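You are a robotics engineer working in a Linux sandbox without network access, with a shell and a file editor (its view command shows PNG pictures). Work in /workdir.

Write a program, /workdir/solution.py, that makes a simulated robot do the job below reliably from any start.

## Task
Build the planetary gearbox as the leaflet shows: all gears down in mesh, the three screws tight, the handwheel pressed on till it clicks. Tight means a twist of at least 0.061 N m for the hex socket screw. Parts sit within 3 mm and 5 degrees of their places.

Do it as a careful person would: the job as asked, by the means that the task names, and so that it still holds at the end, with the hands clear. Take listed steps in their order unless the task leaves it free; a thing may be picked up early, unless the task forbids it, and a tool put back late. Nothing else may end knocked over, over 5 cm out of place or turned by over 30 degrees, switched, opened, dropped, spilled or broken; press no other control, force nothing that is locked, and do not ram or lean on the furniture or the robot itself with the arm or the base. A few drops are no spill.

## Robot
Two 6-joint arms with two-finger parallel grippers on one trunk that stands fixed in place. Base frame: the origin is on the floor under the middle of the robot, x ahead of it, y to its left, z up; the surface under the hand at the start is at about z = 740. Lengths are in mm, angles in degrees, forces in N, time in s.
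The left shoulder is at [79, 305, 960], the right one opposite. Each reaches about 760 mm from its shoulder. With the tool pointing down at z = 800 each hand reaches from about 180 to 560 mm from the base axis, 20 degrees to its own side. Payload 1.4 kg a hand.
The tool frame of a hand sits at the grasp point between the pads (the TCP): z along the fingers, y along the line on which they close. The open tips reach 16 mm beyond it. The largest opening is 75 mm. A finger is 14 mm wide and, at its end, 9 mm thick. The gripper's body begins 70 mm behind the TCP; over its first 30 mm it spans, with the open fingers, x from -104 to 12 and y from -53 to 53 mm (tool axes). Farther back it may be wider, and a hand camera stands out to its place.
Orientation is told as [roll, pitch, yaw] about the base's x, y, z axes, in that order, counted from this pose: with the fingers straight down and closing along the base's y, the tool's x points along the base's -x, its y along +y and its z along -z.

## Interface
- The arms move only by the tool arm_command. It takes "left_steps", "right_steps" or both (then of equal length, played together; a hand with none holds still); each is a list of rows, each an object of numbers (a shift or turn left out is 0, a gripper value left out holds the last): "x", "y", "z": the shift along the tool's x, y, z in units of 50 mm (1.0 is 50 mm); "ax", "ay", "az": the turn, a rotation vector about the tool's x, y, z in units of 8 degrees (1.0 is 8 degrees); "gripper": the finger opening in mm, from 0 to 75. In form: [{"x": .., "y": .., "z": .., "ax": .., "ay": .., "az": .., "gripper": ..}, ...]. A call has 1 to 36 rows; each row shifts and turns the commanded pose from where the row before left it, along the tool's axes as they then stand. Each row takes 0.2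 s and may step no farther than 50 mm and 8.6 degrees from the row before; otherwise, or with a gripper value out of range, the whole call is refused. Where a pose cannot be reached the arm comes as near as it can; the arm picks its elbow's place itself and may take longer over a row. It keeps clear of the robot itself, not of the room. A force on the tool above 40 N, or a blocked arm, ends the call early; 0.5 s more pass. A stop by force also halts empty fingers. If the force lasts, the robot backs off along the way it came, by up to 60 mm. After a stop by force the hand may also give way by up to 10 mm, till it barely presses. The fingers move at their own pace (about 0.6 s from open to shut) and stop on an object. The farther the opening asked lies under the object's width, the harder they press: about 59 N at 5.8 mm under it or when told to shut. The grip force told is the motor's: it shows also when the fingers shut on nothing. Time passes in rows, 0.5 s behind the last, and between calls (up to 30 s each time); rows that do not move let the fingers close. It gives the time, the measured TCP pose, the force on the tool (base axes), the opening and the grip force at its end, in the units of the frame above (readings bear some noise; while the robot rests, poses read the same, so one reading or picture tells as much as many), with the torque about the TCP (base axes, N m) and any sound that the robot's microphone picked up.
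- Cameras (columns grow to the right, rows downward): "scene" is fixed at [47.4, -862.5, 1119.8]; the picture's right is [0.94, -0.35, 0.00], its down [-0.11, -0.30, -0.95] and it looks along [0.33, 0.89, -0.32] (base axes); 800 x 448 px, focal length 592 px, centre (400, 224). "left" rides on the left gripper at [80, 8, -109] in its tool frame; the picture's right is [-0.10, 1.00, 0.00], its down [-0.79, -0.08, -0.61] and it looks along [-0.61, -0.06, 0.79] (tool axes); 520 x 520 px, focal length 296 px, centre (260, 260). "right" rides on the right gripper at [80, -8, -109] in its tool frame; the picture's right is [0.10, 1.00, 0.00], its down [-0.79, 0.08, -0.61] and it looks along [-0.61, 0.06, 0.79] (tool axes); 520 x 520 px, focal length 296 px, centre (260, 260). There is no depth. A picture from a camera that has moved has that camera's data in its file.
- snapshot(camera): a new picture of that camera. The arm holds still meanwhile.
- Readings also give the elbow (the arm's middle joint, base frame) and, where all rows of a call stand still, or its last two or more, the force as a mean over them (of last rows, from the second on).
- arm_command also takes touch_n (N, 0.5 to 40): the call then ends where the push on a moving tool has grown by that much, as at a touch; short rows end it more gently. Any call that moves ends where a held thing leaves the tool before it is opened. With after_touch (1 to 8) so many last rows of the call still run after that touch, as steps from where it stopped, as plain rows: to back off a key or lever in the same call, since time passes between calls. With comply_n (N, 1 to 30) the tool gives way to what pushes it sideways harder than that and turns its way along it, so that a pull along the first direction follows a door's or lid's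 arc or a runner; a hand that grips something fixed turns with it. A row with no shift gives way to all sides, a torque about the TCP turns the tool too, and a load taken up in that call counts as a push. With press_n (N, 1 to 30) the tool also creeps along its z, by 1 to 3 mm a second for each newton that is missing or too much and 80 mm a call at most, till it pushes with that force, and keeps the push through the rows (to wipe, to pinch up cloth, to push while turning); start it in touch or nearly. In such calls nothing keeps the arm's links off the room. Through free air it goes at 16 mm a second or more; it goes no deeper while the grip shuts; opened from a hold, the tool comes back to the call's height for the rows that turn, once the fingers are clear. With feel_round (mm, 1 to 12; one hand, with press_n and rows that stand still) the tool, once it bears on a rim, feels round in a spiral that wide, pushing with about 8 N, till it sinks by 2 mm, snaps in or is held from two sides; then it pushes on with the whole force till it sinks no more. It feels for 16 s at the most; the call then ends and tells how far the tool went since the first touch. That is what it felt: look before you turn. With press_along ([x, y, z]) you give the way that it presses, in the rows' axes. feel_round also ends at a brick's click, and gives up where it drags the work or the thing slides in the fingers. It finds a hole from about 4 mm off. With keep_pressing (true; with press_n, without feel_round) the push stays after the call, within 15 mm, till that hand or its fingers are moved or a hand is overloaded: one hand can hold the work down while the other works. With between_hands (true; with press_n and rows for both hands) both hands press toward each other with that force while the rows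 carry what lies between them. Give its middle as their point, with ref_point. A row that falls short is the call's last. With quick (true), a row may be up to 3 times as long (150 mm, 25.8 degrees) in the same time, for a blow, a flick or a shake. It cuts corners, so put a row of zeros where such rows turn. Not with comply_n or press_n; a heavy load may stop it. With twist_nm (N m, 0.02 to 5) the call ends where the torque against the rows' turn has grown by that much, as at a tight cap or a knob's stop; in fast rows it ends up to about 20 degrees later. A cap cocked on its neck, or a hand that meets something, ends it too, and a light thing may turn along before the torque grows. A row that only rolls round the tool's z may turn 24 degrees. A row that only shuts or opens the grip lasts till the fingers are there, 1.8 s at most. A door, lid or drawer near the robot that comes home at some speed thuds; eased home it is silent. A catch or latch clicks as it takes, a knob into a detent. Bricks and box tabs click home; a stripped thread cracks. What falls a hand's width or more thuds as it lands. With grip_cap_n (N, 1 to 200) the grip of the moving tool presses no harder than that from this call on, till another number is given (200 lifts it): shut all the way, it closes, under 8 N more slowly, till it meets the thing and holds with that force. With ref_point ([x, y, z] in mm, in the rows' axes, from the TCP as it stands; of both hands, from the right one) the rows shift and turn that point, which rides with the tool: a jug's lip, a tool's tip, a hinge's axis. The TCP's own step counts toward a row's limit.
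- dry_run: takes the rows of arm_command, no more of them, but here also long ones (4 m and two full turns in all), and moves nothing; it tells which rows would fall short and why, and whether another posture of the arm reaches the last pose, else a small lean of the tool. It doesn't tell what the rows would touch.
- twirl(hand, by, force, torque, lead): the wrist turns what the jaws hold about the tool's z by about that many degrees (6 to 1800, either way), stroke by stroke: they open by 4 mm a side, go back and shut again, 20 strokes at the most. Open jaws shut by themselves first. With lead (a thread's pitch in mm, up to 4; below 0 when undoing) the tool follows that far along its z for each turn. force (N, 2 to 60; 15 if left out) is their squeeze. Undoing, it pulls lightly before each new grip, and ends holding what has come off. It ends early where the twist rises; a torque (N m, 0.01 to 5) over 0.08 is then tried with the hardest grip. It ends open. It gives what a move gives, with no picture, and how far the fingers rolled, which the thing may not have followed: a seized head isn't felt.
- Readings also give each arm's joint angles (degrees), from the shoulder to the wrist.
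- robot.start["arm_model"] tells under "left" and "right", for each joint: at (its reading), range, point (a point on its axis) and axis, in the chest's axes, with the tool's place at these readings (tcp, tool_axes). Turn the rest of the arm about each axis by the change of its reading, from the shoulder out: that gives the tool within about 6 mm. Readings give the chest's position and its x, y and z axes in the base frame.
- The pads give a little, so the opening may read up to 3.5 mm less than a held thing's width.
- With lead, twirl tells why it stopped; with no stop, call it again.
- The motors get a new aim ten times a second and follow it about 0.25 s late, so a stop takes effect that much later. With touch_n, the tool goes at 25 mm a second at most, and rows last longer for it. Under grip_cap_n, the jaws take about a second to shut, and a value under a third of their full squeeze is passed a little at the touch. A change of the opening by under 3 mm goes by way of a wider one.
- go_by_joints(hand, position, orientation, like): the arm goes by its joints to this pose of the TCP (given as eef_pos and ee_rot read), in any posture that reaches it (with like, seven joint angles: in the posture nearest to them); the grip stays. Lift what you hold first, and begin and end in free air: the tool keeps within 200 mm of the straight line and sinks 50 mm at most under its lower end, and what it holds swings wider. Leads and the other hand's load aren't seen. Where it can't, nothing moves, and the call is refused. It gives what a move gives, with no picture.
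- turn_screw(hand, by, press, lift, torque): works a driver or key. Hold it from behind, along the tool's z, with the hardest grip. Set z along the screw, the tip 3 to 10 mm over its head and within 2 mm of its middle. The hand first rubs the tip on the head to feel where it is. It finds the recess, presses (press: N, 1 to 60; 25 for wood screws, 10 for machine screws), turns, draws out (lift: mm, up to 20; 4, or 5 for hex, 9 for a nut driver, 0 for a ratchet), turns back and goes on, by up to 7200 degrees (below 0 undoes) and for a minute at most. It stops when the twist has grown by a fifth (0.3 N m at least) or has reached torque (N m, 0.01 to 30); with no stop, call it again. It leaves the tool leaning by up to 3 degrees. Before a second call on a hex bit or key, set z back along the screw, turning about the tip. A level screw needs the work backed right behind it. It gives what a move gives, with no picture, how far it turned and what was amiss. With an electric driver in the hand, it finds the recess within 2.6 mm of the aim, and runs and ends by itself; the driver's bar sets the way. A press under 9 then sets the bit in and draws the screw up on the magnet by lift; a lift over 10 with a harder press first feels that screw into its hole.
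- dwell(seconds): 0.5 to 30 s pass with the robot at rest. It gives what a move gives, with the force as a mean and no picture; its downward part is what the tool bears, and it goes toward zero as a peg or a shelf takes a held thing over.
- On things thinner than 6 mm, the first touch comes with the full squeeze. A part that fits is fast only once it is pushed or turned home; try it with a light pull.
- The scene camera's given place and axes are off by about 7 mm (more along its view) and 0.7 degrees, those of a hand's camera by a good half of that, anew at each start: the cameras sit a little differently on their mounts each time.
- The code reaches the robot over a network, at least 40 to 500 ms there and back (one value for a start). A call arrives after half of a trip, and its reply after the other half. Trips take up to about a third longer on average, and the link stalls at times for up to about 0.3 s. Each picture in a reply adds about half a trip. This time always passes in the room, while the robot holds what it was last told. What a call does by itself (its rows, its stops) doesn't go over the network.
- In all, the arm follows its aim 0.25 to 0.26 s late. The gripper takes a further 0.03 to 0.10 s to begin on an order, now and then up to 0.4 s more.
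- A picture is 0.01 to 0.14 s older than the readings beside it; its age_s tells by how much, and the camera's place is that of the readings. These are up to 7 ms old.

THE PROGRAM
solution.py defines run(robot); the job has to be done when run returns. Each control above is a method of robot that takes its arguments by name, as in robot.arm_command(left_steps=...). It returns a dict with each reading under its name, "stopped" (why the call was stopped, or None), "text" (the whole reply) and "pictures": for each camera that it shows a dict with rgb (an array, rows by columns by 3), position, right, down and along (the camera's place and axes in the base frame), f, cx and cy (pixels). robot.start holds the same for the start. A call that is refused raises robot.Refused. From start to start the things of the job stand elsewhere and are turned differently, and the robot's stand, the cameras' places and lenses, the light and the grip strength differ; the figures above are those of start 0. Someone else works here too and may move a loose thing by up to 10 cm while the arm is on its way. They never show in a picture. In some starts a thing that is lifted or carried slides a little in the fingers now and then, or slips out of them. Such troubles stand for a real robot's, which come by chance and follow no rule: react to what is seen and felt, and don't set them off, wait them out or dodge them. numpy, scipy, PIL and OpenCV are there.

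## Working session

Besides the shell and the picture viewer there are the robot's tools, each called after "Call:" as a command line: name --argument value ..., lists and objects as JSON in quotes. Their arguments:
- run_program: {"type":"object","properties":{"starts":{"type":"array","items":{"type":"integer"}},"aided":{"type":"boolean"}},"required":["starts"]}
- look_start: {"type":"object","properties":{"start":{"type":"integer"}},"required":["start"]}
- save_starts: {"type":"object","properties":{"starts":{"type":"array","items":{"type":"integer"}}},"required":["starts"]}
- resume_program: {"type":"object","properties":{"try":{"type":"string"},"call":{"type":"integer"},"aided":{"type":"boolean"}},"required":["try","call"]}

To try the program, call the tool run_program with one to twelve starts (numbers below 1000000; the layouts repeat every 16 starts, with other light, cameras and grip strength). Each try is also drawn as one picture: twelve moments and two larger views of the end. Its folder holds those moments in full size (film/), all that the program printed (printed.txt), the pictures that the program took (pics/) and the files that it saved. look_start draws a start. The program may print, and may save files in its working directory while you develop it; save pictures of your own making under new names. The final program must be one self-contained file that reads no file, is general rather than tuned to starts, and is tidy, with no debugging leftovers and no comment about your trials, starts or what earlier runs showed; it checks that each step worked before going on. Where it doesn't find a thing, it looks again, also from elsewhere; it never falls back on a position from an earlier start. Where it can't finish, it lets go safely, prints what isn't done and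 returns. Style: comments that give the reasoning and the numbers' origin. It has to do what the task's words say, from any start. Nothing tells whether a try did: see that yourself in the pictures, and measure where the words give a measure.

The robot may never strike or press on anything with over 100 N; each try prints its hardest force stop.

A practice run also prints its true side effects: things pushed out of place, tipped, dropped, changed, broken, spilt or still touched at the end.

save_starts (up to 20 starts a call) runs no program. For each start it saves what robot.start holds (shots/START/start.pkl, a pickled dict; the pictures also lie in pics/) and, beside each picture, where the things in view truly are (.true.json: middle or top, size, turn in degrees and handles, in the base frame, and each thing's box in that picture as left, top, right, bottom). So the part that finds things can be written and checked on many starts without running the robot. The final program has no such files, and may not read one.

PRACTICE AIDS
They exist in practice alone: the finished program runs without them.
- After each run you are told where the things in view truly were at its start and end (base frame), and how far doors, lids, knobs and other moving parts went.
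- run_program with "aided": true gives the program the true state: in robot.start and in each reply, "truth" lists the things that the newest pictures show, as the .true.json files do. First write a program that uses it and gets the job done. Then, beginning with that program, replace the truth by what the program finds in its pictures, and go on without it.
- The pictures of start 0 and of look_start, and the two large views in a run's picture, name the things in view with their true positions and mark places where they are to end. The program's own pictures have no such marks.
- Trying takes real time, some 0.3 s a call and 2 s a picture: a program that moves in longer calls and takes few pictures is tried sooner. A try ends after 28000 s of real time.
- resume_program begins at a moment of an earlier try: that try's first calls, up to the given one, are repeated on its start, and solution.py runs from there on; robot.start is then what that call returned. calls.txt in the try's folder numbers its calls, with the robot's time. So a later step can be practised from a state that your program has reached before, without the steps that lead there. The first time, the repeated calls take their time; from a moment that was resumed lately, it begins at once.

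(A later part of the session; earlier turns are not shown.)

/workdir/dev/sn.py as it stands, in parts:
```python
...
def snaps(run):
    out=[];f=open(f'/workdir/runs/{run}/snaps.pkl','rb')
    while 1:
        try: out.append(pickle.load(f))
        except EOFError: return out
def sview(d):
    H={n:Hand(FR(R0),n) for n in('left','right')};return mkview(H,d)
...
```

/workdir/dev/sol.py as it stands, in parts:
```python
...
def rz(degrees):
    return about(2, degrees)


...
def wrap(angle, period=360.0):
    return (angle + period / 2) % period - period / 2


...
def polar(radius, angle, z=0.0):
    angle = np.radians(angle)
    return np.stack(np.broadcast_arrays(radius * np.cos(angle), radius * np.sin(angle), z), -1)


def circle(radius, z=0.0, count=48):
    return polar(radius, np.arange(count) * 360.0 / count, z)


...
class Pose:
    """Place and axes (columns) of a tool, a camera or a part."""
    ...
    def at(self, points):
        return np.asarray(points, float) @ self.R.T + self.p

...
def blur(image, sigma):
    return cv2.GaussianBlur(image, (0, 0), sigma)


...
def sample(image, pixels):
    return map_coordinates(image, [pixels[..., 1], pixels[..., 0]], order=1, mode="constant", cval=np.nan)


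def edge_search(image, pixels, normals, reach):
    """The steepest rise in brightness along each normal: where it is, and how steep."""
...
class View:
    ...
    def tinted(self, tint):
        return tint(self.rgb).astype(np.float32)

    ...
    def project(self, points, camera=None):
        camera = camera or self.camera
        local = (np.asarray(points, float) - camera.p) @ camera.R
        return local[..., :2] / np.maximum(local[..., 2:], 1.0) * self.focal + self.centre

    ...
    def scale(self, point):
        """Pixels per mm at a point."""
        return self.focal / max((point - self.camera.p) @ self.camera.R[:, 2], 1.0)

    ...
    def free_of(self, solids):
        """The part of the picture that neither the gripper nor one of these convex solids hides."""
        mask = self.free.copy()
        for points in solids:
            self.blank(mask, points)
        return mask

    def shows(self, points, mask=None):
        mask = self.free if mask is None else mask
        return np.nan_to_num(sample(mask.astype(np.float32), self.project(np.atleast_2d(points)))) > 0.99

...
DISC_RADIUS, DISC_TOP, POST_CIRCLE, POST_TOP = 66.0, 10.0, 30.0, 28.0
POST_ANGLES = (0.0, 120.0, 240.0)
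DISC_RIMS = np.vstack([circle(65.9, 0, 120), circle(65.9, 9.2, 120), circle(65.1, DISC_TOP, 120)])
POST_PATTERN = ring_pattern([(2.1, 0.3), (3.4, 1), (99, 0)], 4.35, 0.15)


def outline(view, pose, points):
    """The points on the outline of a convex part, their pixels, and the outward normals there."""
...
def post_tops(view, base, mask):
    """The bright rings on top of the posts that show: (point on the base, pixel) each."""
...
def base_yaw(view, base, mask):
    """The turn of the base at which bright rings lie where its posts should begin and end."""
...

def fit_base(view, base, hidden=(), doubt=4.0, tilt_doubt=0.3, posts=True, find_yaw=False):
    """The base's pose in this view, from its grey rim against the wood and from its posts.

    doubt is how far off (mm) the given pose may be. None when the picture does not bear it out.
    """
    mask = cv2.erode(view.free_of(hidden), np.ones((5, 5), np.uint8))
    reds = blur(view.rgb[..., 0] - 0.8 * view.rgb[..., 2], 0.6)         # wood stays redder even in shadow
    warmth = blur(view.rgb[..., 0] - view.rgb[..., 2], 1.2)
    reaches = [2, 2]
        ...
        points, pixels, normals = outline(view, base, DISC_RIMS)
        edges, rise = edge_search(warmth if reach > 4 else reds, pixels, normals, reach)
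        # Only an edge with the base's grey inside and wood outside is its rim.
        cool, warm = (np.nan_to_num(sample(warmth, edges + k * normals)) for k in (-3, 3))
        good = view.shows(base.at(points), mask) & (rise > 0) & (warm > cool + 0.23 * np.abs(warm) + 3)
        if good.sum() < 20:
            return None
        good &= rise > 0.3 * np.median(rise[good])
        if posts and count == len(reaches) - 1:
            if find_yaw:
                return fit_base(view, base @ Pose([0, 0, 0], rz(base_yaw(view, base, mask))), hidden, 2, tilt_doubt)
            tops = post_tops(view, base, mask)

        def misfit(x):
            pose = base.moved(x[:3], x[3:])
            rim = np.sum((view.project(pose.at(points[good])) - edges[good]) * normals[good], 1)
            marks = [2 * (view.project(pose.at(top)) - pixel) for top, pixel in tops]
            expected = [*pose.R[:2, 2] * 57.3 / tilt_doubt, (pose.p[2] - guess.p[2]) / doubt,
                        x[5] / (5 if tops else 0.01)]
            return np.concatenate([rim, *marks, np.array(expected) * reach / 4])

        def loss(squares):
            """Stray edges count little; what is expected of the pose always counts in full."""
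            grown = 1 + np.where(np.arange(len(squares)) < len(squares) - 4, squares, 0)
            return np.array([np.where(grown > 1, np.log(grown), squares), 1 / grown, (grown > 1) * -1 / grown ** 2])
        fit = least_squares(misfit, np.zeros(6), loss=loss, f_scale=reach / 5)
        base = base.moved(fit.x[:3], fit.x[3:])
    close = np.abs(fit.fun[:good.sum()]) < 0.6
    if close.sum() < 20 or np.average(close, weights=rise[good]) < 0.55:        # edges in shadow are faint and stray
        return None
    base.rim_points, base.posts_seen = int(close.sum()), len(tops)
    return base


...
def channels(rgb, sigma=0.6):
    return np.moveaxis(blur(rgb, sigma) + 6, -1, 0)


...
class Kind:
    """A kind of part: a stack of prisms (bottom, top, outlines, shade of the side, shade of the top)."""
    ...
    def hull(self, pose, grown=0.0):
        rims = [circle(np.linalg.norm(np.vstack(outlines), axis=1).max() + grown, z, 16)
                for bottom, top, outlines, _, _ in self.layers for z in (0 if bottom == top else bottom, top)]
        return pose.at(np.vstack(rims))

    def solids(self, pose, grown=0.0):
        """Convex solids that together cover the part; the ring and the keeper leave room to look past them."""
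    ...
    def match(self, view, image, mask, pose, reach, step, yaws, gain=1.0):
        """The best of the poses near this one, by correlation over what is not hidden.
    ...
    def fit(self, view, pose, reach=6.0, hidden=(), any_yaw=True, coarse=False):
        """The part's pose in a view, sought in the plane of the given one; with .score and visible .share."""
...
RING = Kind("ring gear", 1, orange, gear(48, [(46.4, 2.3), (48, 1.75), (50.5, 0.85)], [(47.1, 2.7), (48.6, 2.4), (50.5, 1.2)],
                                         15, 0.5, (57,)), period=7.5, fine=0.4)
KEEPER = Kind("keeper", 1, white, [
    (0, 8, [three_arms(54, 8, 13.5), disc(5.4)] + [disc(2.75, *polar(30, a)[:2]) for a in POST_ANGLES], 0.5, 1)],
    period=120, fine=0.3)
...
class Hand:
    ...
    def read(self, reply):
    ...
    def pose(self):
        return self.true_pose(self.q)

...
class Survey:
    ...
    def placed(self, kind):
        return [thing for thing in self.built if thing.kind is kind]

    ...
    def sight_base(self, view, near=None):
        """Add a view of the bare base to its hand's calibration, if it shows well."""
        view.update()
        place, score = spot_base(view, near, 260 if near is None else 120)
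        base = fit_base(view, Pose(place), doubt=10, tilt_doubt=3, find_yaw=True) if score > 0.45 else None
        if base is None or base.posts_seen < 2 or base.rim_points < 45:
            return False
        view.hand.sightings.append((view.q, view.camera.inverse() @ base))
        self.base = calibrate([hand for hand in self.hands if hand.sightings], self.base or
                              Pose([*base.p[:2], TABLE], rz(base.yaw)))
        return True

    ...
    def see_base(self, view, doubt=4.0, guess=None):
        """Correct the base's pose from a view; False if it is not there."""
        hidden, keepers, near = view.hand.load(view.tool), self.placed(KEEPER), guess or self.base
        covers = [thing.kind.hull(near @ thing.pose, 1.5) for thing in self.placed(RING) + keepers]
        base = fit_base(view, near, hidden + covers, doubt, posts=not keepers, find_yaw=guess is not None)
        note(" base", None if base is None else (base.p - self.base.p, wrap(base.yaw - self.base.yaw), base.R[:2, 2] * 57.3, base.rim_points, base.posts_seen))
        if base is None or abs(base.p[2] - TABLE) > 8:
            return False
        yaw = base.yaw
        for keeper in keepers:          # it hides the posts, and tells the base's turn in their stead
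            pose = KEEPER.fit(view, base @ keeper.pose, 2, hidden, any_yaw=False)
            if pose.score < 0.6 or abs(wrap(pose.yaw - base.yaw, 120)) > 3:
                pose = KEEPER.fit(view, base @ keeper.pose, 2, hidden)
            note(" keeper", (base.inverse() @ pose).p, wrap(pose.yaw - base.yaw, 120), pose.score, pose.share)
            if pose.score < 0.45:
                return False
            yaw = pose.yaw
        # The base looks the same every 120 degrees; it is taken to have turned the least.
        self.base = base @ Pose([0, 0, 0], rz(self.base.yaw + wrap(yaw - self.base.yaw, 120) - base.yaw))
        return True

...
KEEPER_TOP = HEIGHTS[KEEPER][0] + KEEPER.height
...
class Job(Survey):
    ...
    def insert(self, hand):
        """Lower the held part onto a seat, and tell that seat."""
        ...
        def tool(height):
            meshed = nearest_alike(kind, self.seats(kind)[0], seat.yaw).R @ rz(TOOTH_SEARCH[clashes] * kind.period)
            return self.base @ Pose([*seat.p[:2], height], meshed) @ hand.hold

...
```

```bash
cd /workdir; sed -n '397,407p;427,604p' runs/035_start189/log.txt | cut -c1-130 | grep -vE "stock|judged|^ base|^ keeper|board|spot| @ in" | awk '{printf "%s ;", $0} NR%2==0{print ""}'
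```

```text
== screw [492.4 -109.0 740.0] direct right 0 0.12 0.00 0.12 0.12 t 801.90 ; refind screw [3.4 0.8 0.0] 0.00 0.96 1.00 False ;
   # 73 find ; touch [0.1 -0.7 -1.0] [-0.2 -0.1 0.1] [-3.6 -2.6 5.1] 10.91 0.04 ;
 refind screw [-1.3 0.9 0.0] 0.00 0.93 1.00 False ;   # 74 find ;
 at grasp [-1.3 1.0 -10.3] ; at grasp [-0.9 -1.2 1.5] ;
 shut 0.00 41.50 [0.6 -0.1 3.2] ;!! trouble the screw is not in the fingers ;
== lying screw [551.4 -97.8 740.0] relay right 21 0.00 0.82 inf 0.71 t 887.50 ; refind lying screw [2.4 -0.8 0.0] -1.56 0.93 1.00 False ;
   # 75 find ; touch [1.2 0.6 -0.1] [-0.0 -0.3 -0.1] [-0.5 -0.6 5.9] 11.60 0.22 ;
 refind lying screw [-3.0 0.2 0.0] 1.30 0.88 1.00 False ;   # 76 find ;
 at grasp [-4.0 1.1 -0.5] ; at grasp [0.1 0.5 1.4] ;
 shut 6.30 54.20 [0.7 0.1 -0.6] ;   # 77 held ;
 held [1.3 -0.1 18.9] [1.6 0.1 0.0] 2.69 0.93 0.52 6.30 ;   # 78 held ;
 held [1.3 0.0 18.9] [-0.1 0.1 0.0] 1.50 0.93 0.52 6.30 ; put down [295.0 -210.0 740.0] [-1.0 0.3 -1.3] [-1.1 0.1 10.3] ;
 refind lying screw [-1.9 0.1 0.0] -1.30 0.93 1.00 False ;   # 79 find ;
== lying screw [292.1 -209.6 740.0] direct left 48 0.02 0.82 1.29 0.34 t 955.60 ; refind lying screw [6.4 -1.7 0.0] -0.95 0.97 1.00 False ;
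   # 80 find ; touch [0.2 -1.8 0.2] [-0.5 -0.3 0.4] [-2.3 4.4 6.7] 11.86 1.80 ;
 refind lying screw [-4.9 7.8 0.0] -4.50 0.91 1.00 True ;   # 81 find ;
 at grasp [-2.1 -0.9 -0.5] ; at grasp [0.7 -0.1 0.2] ;
 shut 7.00 53.90 [-0.2 -0.2 -0.7] ;   # 82 held ;
 held [11.6 1.3 12.1] [-10.2 1.1 -0.0] -2.18 0.86 0.53 7.00 ;   # 83 held ;
 held [-1.5 -0.7 24.1] [-0.5 -0.9 -0.0] 0.00 0.97 0.47 7.00 ; @ trial [0.3 0.5 0.9] [0.5 0.1 1.0] ;
   # 84 held ; held [-1.6 0.0 24.0] [0.2 0.8 0.0] 0.00 0.77 0.49 7.00 ;
   # 85 hole ; hole [-0.2 -0.3 0.0] 0.47 True ;
 @ on [0.3 0.8 -2.1] 32.42 [0.2 0.0 1.9]  ; @ on [-0.9 -0.0 -0.1] 34.39 [-0.3 2.5 2.3]  ;
 @ trial [-0.5 0.5 1.0] [1.2 0.4 0.2] ;   # 86 held ;
 held [-0.4 -0.1 21.9] [0.0 -0.4 -0.0] 0.00 0.77 0.47 6.70 ;   # 87 hole ;
 hole [-0.7 0.2 0.0] 0.50 True ; @ on [-2.3 -1.3 -0.1] 34.39 [-0.6 4.1 2.8]  ;
 @ on [-0.8 -1.2 0.1] 34.60 [0.0 -1.3 2.7]  ; @ on [1.3 -0.5 -1.9] 32.64 [0.3 0.7 2.9]  ;
 @ trial [-0.9 0.5 1.2] [-0.2 -0.2 0.9] ;   # 88 held ;
 held [-0.4 -0.9 21.9] [0.1 -0.8 0.0] 0.00 0.78 0.43 6.70 ;   # 89 hole ;
 hole [-0.4 0.2 0.0] 0.56 True ; @ on [2.5 0.3 -0.1] 34.42 [-0.6 0.6 3.2]  ;
 @ on [0.9 0.4 -1.9] 32.55 [-0.8 1.2 3.6]  ; @ on [0.6 0.0 -2.1] 32.40 [-0.7 0.9 2.3]  ;
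 @ trial [0.3 -0.7 0.0] [0.5 0.0 0.7] ;   # 90 held ;
 held [-0.4 0.1 21.9] [-0.1 0.9 0.0] 0.00 0.78 0.48 6.70 ;   # 91 hole ;
 hole [-0.3 0.1 0.0] 0.52 True ; @ on [-2.9 0.4 -0.1] 34.37 [0.3 0.0 2.5]  ;
 @ on [0.0 -2.9 -0.1] 34.42 [-0.5 0.9 3.0]  ; @ on [1.8 -0.3 -2.0] 32.51 [0.3 1.2 1.2]  ;
 @ trial [0.4 -0.6 -1.6] [-0.5 1.2 0.7] ;   # 92 held ;
 held [-0.5 -0.4 21.8] [0.2 -0.4 0.0] 0.00 0.84 0.44 6.70 ;   # 93 hole ;
 hole [-0.1 0.2 0.0] 0.57 True ; @ on [2.1 1.7 -0.1] 34.39 [-1.1 2.5 2.7]  ;
 @ on [0.6 1.2 -1.8] 32.69 [-0.5 0.8 3.5]  ; @ on [-3.3 3.5 -0.2] 34.30 [-0.5 1.6 2.2]  ;
!! trouble the screw did not go down ;   # 94 held ;
 held [7.9 0.1 15.8] [-2.6 0.4 -0.0] -4.50 0.82 0.48 6.60 ; put down [310.0 15.0 740.0] [2.6 -2.8 -0.9] [-1.1 0.4 3.7] ;
 refind lying screw [2.2 -0.7 0.0] -3.91 0.95 1.00 False ;   # 95 find ;
== lying screw [314.6 12.6 740.0] direct left 48 0.01 0.82 1.28 0.01 t 1189.00 ; refind lying screw [-0.0 -1.8 0.0] -1.50 0.95 1.00 False ;
   # 96 find ; touch [-0.1 2.0 -0.9] [-0.6 -0.3 0.1] [-7.1 9.5 18.5] 9.66 0 ;
 refind lying screw [-3.9 6.4 0.0] -4.50 0.91 1.00 True ;   # 97 find ;
 at grasp [2.8 -2.2 -0.5] ; at grasp [2.5 1.3 0.4] ;
 at grasp [1.2 0.2 0.4] ; shut 7.00 53.50 [-0.7 -0.6 0.3] ;
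   # 98 held ; held [11.5 2.2 11.7] [-9.5 1.5 0.0] 3.15 0.85 0.51 7.00 ;
   # 99 held ; held [-1.6 -0.5 22.8] [0.2 -1.2 -0.0] 0.00 0.92 0.44 7.00 ;
 @ trial [-0.4 -0.4 0.8] [-0.1 1.2 1.7] ;   # 100 held ;
 held [-1.7 -1.0 22.7] [0.2 -0.5 0.0] 0.00 0.76 0.42 7.00 ;   # 101 hole ;
 hole [-0.5 -0.0 0.0] 0.61 True ; @ on [0.2 -0.1 -1.6] 32.92 [0.6 0.2 3.0]  ;
 @ on [0.4 0.2 -1.1] 33.35 [0.6 -0.2 1.3]  ; @ trial [-0.1 0.6 1.5] [0.1 0.8 1.2] ;
   # 102 held ; held [-1.1 -0.8 21.6] [0.0 0.1 -0.0] 0.00 0.68 0.42 7.00 ;
   # 103 hole ; hole [-0.4 0.2 0.0] 0.61 True ;
 @ on [-2.9 0.2 0.0] 34.53 [-0.9 2.0 2.1]  ; @ on [-1.7 -2.1 0.1] 34.60 [-1.9 2.0 3.1]  ;
 @ on [1.2 -0.9 -1.9] 32.65 [0.2 0.1 2.6]  ; @ trial [0.2 1.2 0.1] [0.8 -0.4 0.0] ;
   # 104 held ; held [-1.1 1.2 21.5] [0.1 2.0 0.0] 0.00 0.70 0.47 6.90 ;
  SLID 4.58 ;   # 105 hole ;
 hole [-0.4 -0.4 0.0] 0.50 True ; @ on [1.8 -1.1 -4.2] 30.32 [-0.2 0.4 1.2]  ;
   # 106 after ; built screw [-0.4 0.4 0.0] -0.00 0.98 0.53 ;
```

```bash
cd /workdir; python3 - <<'E'
import glob,re,collections,numpy as np
D=collections.defaultdict(list)
for f in sorted(glob.glob('runs/03[015]_start*/log.txt')):
    run=f.split('start')[1].split('/')[0];kind=''
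    for l in open(f):
        n=[float(x) for x in re.findall(r'-?\d+\.\d+',l)]
        if l.startswith('== '): kind=re.match(r'== ([a-z ]+?)( \[| left| right)',l).group(1)
        if l.startswith(' built'): D['built '+kind].append((n[4],run)); D['builtoff '+kind].append((-np.hypot(n[0],n[1]),run))
        if l.startswith(' refind') and 'False' in l: D['refind '+kind].append((n[4],run))
        if l.startswith(' held'): D['held '+kind].append((n[7],run))
        if l.startswith(' keeper'): D['keeper'].append((n[4],run))
        if l.startswith(' base None'): D['none '+kind].append((0,run))
        elif l.startswith(' base '): D['rim '+kind].append((int(l.split()[-2]),run))
for k in sorted(D):
    v=sorted(D[k])
    if k.startswith('none'): print(k,dict(collections.Counter(r for _,r in v)));continue
    seen={};[seen.setdefault(r,s) for s,r in v]
    print(f"{k:20s} n={len(v):4d} med={np.median([s for s,_ in v]):.2f} worst:",' '.join(f"{s:.2f}@{r}" for r,s in list(seen.items())[:6]))
E
```

```text
built bearing        n= 104 med=0.71 worst: 0.59@187 0.60@172 0.61@145 0.62@178 0.62@201 0.64@147
built handwheel      n=  28 med=0.98 worst: 0.96@159 0.97@147 0.97@173 0.98@144 0.98@145 0.98@149
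built keeper         n=  33 med=0.87 worst: 0.81@173 0.81@176 0.85@147 0.85@149 0.85@162 0.85@184
built lying screw    n=   7 med=0.97 worst: 0.96@182 0.97@144 0.97@150 0.97@160 0.97@166 0.98@189
built planet         n=  99 med=0.96 worst: 0.92@164 0.92@182 0.93@166 0.93@173 0.93@177 0.94@145
built ring gear      n=  33 med=0.91 worst: 0.77@144 0.88@163 0.88@189 0.89@176 0.89@178 0.89@187
built screw          n=  91 med=0.94 worst: 0.62@157 0.74@182 0.85@150 0.85@154 0.85@158 0.85@167
built sun gear       n=  33 med=0.93 worst: 0.90@182 0.91@173 0.91@190 0.92@150 0.92@151 0.92@160
builtoff bearing     n= 104 med=-0.32 worst: -1.20@172 -1.10@188 -0.90@147 -0.82@155 -0.82@201 -0.81@158
builtoff handwheel   n=  28 med=-0.57 worst: -1.22@167 -1.12@159 -1.06@154 -1.04@189 -1.02@160 -1.00@172
builtoff keeper      n=  33 med=-0.32 worst: -0.81@162 -0.61@187 -0.60@173 -0.58@147 -0.51@155 -0.45@163
builtoff lying screw n=   7 med=-0.64 worst: -1.04@182 -0.95@150 -0.78@166 -0.64@160 -0.57@189 -0.32@144
builtoff planet      n=  99 med=-0.71 worst: -1.71@189 -1.60@180 -1.58@182 -1.53@157 -1.53@163 -1.51@190
builtoff ring gear   n=  33 med=-1.70 worst: -4.40@144 -2.33@151 -2.12@190 -2.06@177 -2.04@180 -1.99@158
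builtoff screw       n=  91 med=-1.17 worst: -4.32@182 -2.06@187 -1.92@180 -1.90@167 -1.84@144 -1.80@172
builtoff sun gear    n=  33 med=-0.73 worst: -1.22@173 -1.12@182 -1.02@176 -0.91@150 -0.90@151 -0.85@162
held bearing         n= 392 med=0.77 worst: 0.00@145 0.00@149 0.00@150 0.00@151 0.00@157 0.00@162
held handwheel       n=  99 med=0.94 worst: 0.54@167 0.70@151 0.71@201 0.72@185 0.86@159 0.87@171
held keeper          n= 147 med=0.90 worst: 0.72@144 0.79@187 0.85@167 0.85@176 0.86@158 0.86@160
held lying screw     n=  40 med=0.82 worst: 0.57@182 0.63@166 0.68@189 0.70@160 0.77@144 0.87@150
held planet          n= 361 med=0.93 worst: 0.65@166 0.72@172 0.75@150 0.75@187 0.76@182 0.78@180
held ring gear       n= 129 med=0.92 worst: 0.42@151 0.47@144 0.53@152 0.55@150 0.70@154 0.81@176
held screw           n= 327 med=0.96 worst: 0.72@190 0.75@182 0.76@187 0.77@149 0.77@165 0.78@160
held sun gear        n= 100 med=0.93 worst: 0.88@182 0.89@147 0.89@159 0.89@171 0.89@180 0.90@151
keeper               n=2706 med=0.70 worst: 0.31@154 0.32@178 0.33@159 0.33@177 0.33@180 0.33@189
none ring gear {'151': 1}
none screw {'157': 1, '173': 1}
none tighten {'182': 10, '184': 15, '187': 6}
refind bearing       n= 196 med=0.84 worst: 0.14@158 0.16@184 0.17@159 0.55@187 0.58@168 0.67@147
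refind handwheel     n=  63 med=0.96 worst: 0.77@151 0.87@171 0.92@159 0.93@166 0.93@167 0.94@150
refind keeper        n=  84 med=0.97 worst: 0.92@157 0.92@180 0.93@162 0.93@189 0.94@164 0.94@171
refind lying screw   n=  18 med=0.93 worst: 0.55@182 0.78@155 0.88@189 0.92@166 0.93@144 0.94@150
refind planet        n= 249 med=0.96 worst: 0.00@154 0.77@172 0.87@180 0.93@173 0.93@178 0.93@184
refind ring gear     n=  72 med=0.90 worst: 0.65@152 0.72@180 0.72@190 0.73@164 0.76@158 0.78@157
refind screw         n= 219 med=0.92 worst: 0.21@155 0.47@166 0.49@144 0.59@172 0.67@160 0.72@173
refind sun gear      n=  67 med=0.95 worst: 0.00@150 0.92@173 0.93@145 0.93@147 0.93@151 0.93@154
rim bearing          n= 398 med=94.00 worst: 61.00@173 69.00@182 70.00@144 73.00@160 74.00@187 74.00@190
rim handwheel        n=  89 med=63.00 worst: 43.00@144 44.00@150 48.00@166 57.00@167 58.00@152 58.00@154
rim keeper           n= 130 med=44.00 worst: 21.00@182 25.00@172 27.00@173 28.00@154 29.00@160 31.00@144
rim lying screw      n=  48 med=37.50 worst: 25.00@150 27.00@182 30.00@166 31.00@144 32.00@160 38.00@189
rim planet           n= 312 med=87.00 worst: 64.00@152 65.00@144 65.00@173 66.00@160 68.00@150 68.00@162
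rim ring gear        n= 127 med=59.00 worst: 36.00@173 39.00@150 39.00@160 42.00@152 42.00@166 43.00@144
rim screw            n= 377 med=61.00 worst: 29.00@167 31.00@185 32.00@160 34.00@176 34.00@178 35.00@151
rim sun gear         n= 101 med=101.00 worst: 71.00@182 88.00@190 89.00@150 92.00@166 93.00@158 94.00@160
rim tighten          n=2159 med=54.00 worst: 20.00@184 21.00@182 24.00@177 29.00@178 31.00@165 31.00@185
```

```bash
cd /workdir; python3 - <<'E'
import re
p='src/20_view.py';s=open(p).read()
s=s.replace('''DISC_RIMS = np.vstack([circle(65.9, 0, 120), circle(65.9, 9.2, 120), circle(65.1, DISC_TOP, 120)])
''','''DISC_RIMS = np.vstack([circle(65.9, 0, 120), circle(65.9, 9.2, 120), circle(65.1, DISC_TOP, 120)])
RING_RIMS = np.vstack([circle(57, DISC_TOP, 120), circle(57, DISC_TOP + 15, 120)])     # the ring gear, once it is on
''')
a=s.index('def fit_base(');b=s.index('        if posts and count == len(reaches) - 1:')
s=s[:a]+'''def rim_edges(view, base, rims, mask, reach):
    """Where the outline of the disc or of the ring gear shows: points on the base, pixels, normals and strengths."""
    r, g, b = np.moveaxis(view.rgb, -1, 0)
    points, pixels, normals = outline(view, base, rims)
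    if rims is RING_RIMS:               # only an edge with orange inside and none outside is the ring's
        edges, rise = edge_search(blur(1.15 * g - r, 1.2 if reach > 4 else 0.6), pixels, normals, reach)
        inside, outside = (np.nan_to_num(sample(view.tinted(orange), edges + k * normals)) for k in (-3, 3))
        fitting = inside > 3 * outside + 4
    else:                               # the disc's has grey inside and wood outside, which stays redder even in shadow
        warmth = blur(r - b, 1.2)
        edges, rise = edge_search(warmth if reach > 4 else blur(r - 0.8 * b, 0.6), pixels, normals, reach)
        inside, outside = (np.nan_to_num(sample(warmth, edges + k * normals)) for k in (-3, 3))
        fitting = outside > inside + 0.23 * np.abs(outside) + 3
    good = view.shows(base.at(points), mask) & (rise > 0) & fitting
    typical = np.median(np.append(rise[good], 1))
    good &= rise > 0.3 * typical
    return points[good], edges[good], normals[good], rise[good] / typical


def fit_base(view, base, outlines, doubt=4.0, tilt_doubt=0.3, posts=True, find_yaw=False):
    """The base's pose in this view, from its outlines (rims, and the solids that hide them) and from its posts.

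    doubt is how far off (mm) the given pose may be. None when the picture does not bear it out.
    """
    masks = [cv2.erode(view.free_of(hidden), np.ones((5, 5), np.uint8)) for _, hidden in outlines]
    reaches = [2, 2]
    while reaches[0] < doubt * view.scale(base.p):
        reaches.insert(0, reaches[0] * 1.6)
    guess, tops = base, []
    for count, reach in enumerate(reaches):
        found = [rim_edges(view, base, rims, mask, reach) for (rims, _), mask in zip(outlines, masks)]
        points, edges, normals, rise = map(np.concatenate, zip(*found))
        if len(points) < 20:
            return None
'''+s[b:]
s=s.replace('''                return fit_base(view, base @ Pose([0, 0, 0], rz(base_yaw(view, base, mask))), hidden, 2, tilt_doubt)
            tops = post_tops(view, base, mask)
''','''                return fit_base(view, base @ Pose([0, 0, 0], rz(base_yaw(view, base, masks[0]))), outlines, 2, tilt_doubt)
            tops = post_tops(view, base, masks[0])
''')
s=s.replace("rim = np.sum((view.project(pose.at(points[good])) - edges[good]) * normals[good], 1)","rim = np.sum((view.project(pose.at(points)) - edges) * normals, 1)")
s=s.replace("close = np.abs(fit.fun[:good.sum()]) < 0.6","close = np.abs(fit.fun[:len(points)]) < 0.6")
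s=s.replace("np.average(close, weights=rise[good])","np.average(close, weights=rise)")
open(p,'w').write(s)
p='src/60_job.py';s=open(p).read()
s=s.replace("fit_base(view, Pose(place), doubt=10,","fit_base(view, Pose(place), [(DISC_RIMS, [])], doubt=10,")
s=s.replace('''        base = fit_base(view, near, hidden + covers, doubt, posts=not keepers, find_yaw=guess is not None)
''','''        outlines = [(DISC_RIMS, hidden + covers)]
        if self.placed(RING):
            outlines.append((RING_RIMS, hidden + [arm for thing in keepers for arm in KEEPER.solids(near @ thing.pose)]))
        base = fit_base(view, near, outlines, doubt, posts=not keepers, find_yaw=guess is not None)
''')
open(p,'w').write(s)
E
cat dev/build.sh; dev/build.sh dev/dbg.py dev/r7.py
cd dev; cat > t102.py <<'E'
from sn import *
import sol,sys
from multiprocessing import Pool
def pale(rgb): return channels(rgb).min(0)
PK=Kind("keeper",0,pale,KEEPER.layers,period=120,fine=0.3)
def work(run):
    D=[d for d in snaps(run) if d['tag']=='head'];out=[]
    for d in D[::5]:
        v=sview(d);P=Pose(*d['pose']);best=None
        # which screw: the base whose ring outline is best borne out
        c=[Pose(P.p-P.R@polar(30,a,KEEPER_TOP-10),P.R) for a in POST_ANGLES]
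        near=max(c,key=lambda b:np.nan_to_num(sample(v.tinted(orange),v.project(b.at(circle(54,25,40))))).mean())
        kp=Pose([0,0,26.5]);cov=[RING.hull(near@Pose([0,0,10]),1.5),KEEPER.hull(near@kp,1.5)]
        o=[(DISC_RIMS,cov),(RING_RIMS,KEEPER.solids(near@kp))]
        F=[fit_base(v,near,x,5,posts=False) for x in (o[:1],o[1:],o)]
        b=F[2] or F[0] or near
        k=[K_.fit(v,b@kp,2,[],any_yaw=False) for K_ in (KEEPER,PK)]
        R=rz(-v.tool.yaw-180)
        row=[]
        for f in F: row+=[np.nan]*4 if f is None else [*(R@(f.p-b.p)),f.rim_points]
        for x in k: row+=[*(R@(x.p-b.p))[:2],wrap(x.yaw-b.yaw,120),x.score]
        out.append(row)
    return run,np.array(out)
if __name__=='__main__':
    runs=[r.split('/')[-1] for r in sorted(glob.glob('/workdir/runs/035_*'))]
    np.set_printoptions(precision=1,linewidth=220)
    with Pool(2,maxtasksperchild=1) as p:
        for run,A in p.imap(work,runs):
            if not len(A): continue
            f=lambda a:' '.join(f"{x:.1f}" for x in a)
            print(run[9:],len(A),'none',np.isnan(A[:,[0,4,8]]).sum(0),'minpts',np.nanmin(A[:,[3,7,11]],0),'disc',f(np.nanmean(A[:,:3],0)),'/',f(np.nanstd(A[:,:3],0)),'ring',f(np.nanmean(A[:,4:7],0)),'/',f(np.nanstd(A[:,4:7],0)),
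              '| white',f(A[:,12:15].mean(0)),'/',f(A[:,12:15].std(0)),f"{A[:,15].min():.2f} {A[:,15].mean():.2f}",'| pale',f(A[:,16:19].mean(0)),'/',f(A[:,16:19].std(0)),f"{A[:,19].min():.2f} {A[:,19].mean():.2f}")
E
time python3 t102.py
```

```text
#!/bin/bash
# build.sh [extra files...]  -> solution.py ; dev/sol.py is the importable library
cd /workdir; cat src/*.py > dev/sol.py; cat src/*.py "$@" > solution.py; python3 -m pyflakes solution.py 2>/dev/null; python3 -c "import ast;ast.parse(open('solution.py').read())"
cat dev/dbg.py | sed 's/open("log.txt", "a")/__import__("sys").stdout/' >> dev/sol.py
176 27 none [0 0 1] minpts [40. 54. 69.] disc -0.2 -0.2 -0.0 / 0.1 0.1 0.4 ring 0.3 0.3 0.2 / 0.2 0.2 0.2 | white -0.5 -0.8 -0.1 / 0.4 0.2 0.1 0.61 0.65 | pale -0.6 -0.8 -0.1 / 0.4 0.2 0.1 0.63 0.67
177 11 none [0 0 6] minpts [26. 70. 75.] disc 0.2 -0.6 -0.3 / 0.3 0.6 0.3 ring -0.4 0.8 0.1 / 0.4 0.7 0.2 | white -0.3 -0.5 -0.1 / 0.4 0.6 0.1 0.56 0.66 | pale -0.4 -0.6 -0.2 / 0.4 0.6 0.2 0.59 0.67
178 10 none [0 0 0] minpts [25. 64. 66.] disc -0.3 -0.5 -0.3 / 0.2 0.3 0.8 ring 0.0 0.3 0.1 / 0.3 0.2 0.5 | white -1.0 -0.2 -0.3 / 0.3 0.1 0.2 0.54 0.67 | pale -0.9 -0.2 -0.4 / 0.3 0.1 0.1 0.58 0.66
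180 13 none [ 0  0 13] minpts [38. 60. nan] disc 0.0 0.0 0.0 / 0.0 0.0 0.0 ring -0.7 1.4 0.6 / 0.5 0.2 0.4 | white -1.0 0.4 -0.1 / 0.5 0.1 0.2 0.51 0.66 | pale -1.0 0.3 -0.2 / 0.5 0.1 0.2 0.53 0.66
182 11 none [1 0 2] minpts [24. 51. 72.] disc 0.2 -0.1 -0.7 / 0.3 0.2 0.4 ring -0.2 0.0 0.4 / 0.2 0.2 0.2 | white 0.1 -0.4 -0.1 / 0.2 0.3 0.2 0.72 0.76 | pale 0.1 -0.3 -0.1 / 0.2 0.3 0.2 0.74 0.78
184 21 none [4 0 0] minpts [21. 37. 39.] disc 0.2 -0.0 -0.3 / 0.4 0.4 0.5 ring -0.3 -0.1 0.5 / 0.3 0.5 0.6 | white -0.1 0.3 0.1 / 0.6 0.7 0.1 0.58 0.68 | pale -0.1 0.3 0.1 / 0.6 0.7 0.1 0.64 0.72
185 10 none [0 0 0] minpts [32. 61. 97.] disc -0.0 0.1 -0.2 / 0.0 0.1 0.2 ring -0.2 -0.1 0.1 / 0.2 0.2 0.2 | white -0.8 -0.4 0.1 / 0.2 0.2 0.2 0.59 0.67 | pale -0.8 -0.4 0.1 / 0.2 0.3 0.2 0.55 0.63
187 7 none [0 0 3] minpts [38. 58. 79.] disc 0.2 -0.3 -0.2 / 0.4 0.4 0.3 ring -0.2 -0.1 0.6 / 0.4 0.7 0.8 | white -0.3 -0.1 0.2 / 0.2 0.4 0.3 0.44 0.58 | pale -0.5 -0.3 -0.0 / 0.2 0.4 0.2 0.69 0.72
189 10 none [0 0 1] minpts [32. 63. 85.] disc -0.4 -0.1 -0.4 / 0.3 0.2 0.3 ring 0.2 0.2 -0.1 / 0.1 0.2 0.1 | white -1.0 -0.2 -0.1 / 0.2 0.3 0.2 0.57 0.66 | pale -1.1 -0.2 -0.1 / 0.2 0.3 0.2 0.57 0.65
190 11 none [ 0  0 11] minpts [39. 66. nan] disc 0.0 0.0 0.0 / 0.0 0.0 0.0 ring -0.5 1.3 0.3 / 0.5 0.3 0.4 | white -0.8 -0.1 -0.0 / 0.3 0.2 0.2 0.62 0.67 | pale -0.8 -0.0 -0.1 / 0.3 0.2 0.2 0.58 0.67
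201 11 none [0 0 0] minpts [35. 64. 74.] disc -0.0 0.2 -0.3 / 0.1 0.2 0.3 ring -0.1 -0.2 0.1 / 0.1 0.2 0.2 | white -0.6 0.3 0.1 / 0.2 0.1 0.2 0.57 0.66 | pale -0.7 0.4 0.2 / 0.2 0.2 0.1 0.56 0.63/workdir/dev/t102.py:31: RuntimeWarning: All-NaN slice encountered
  print(run[9:],len(A),'none',np.isnan(A[:,[0,4,8]]).sum(0),'minpts',np.nanmin(A[:,[3,7,11]],0),'disc',f(np.nanmean(A[:,:3],0)),'/',f(np.nanstd(A[:,:3],0)),'ring',f(np.nanmean(A[:,4:7],0)),'/',f(np.nanstd(A[:,4:7],0)),

real	4m49.657s
user	5m17.315s
sys	0m31.619s
```

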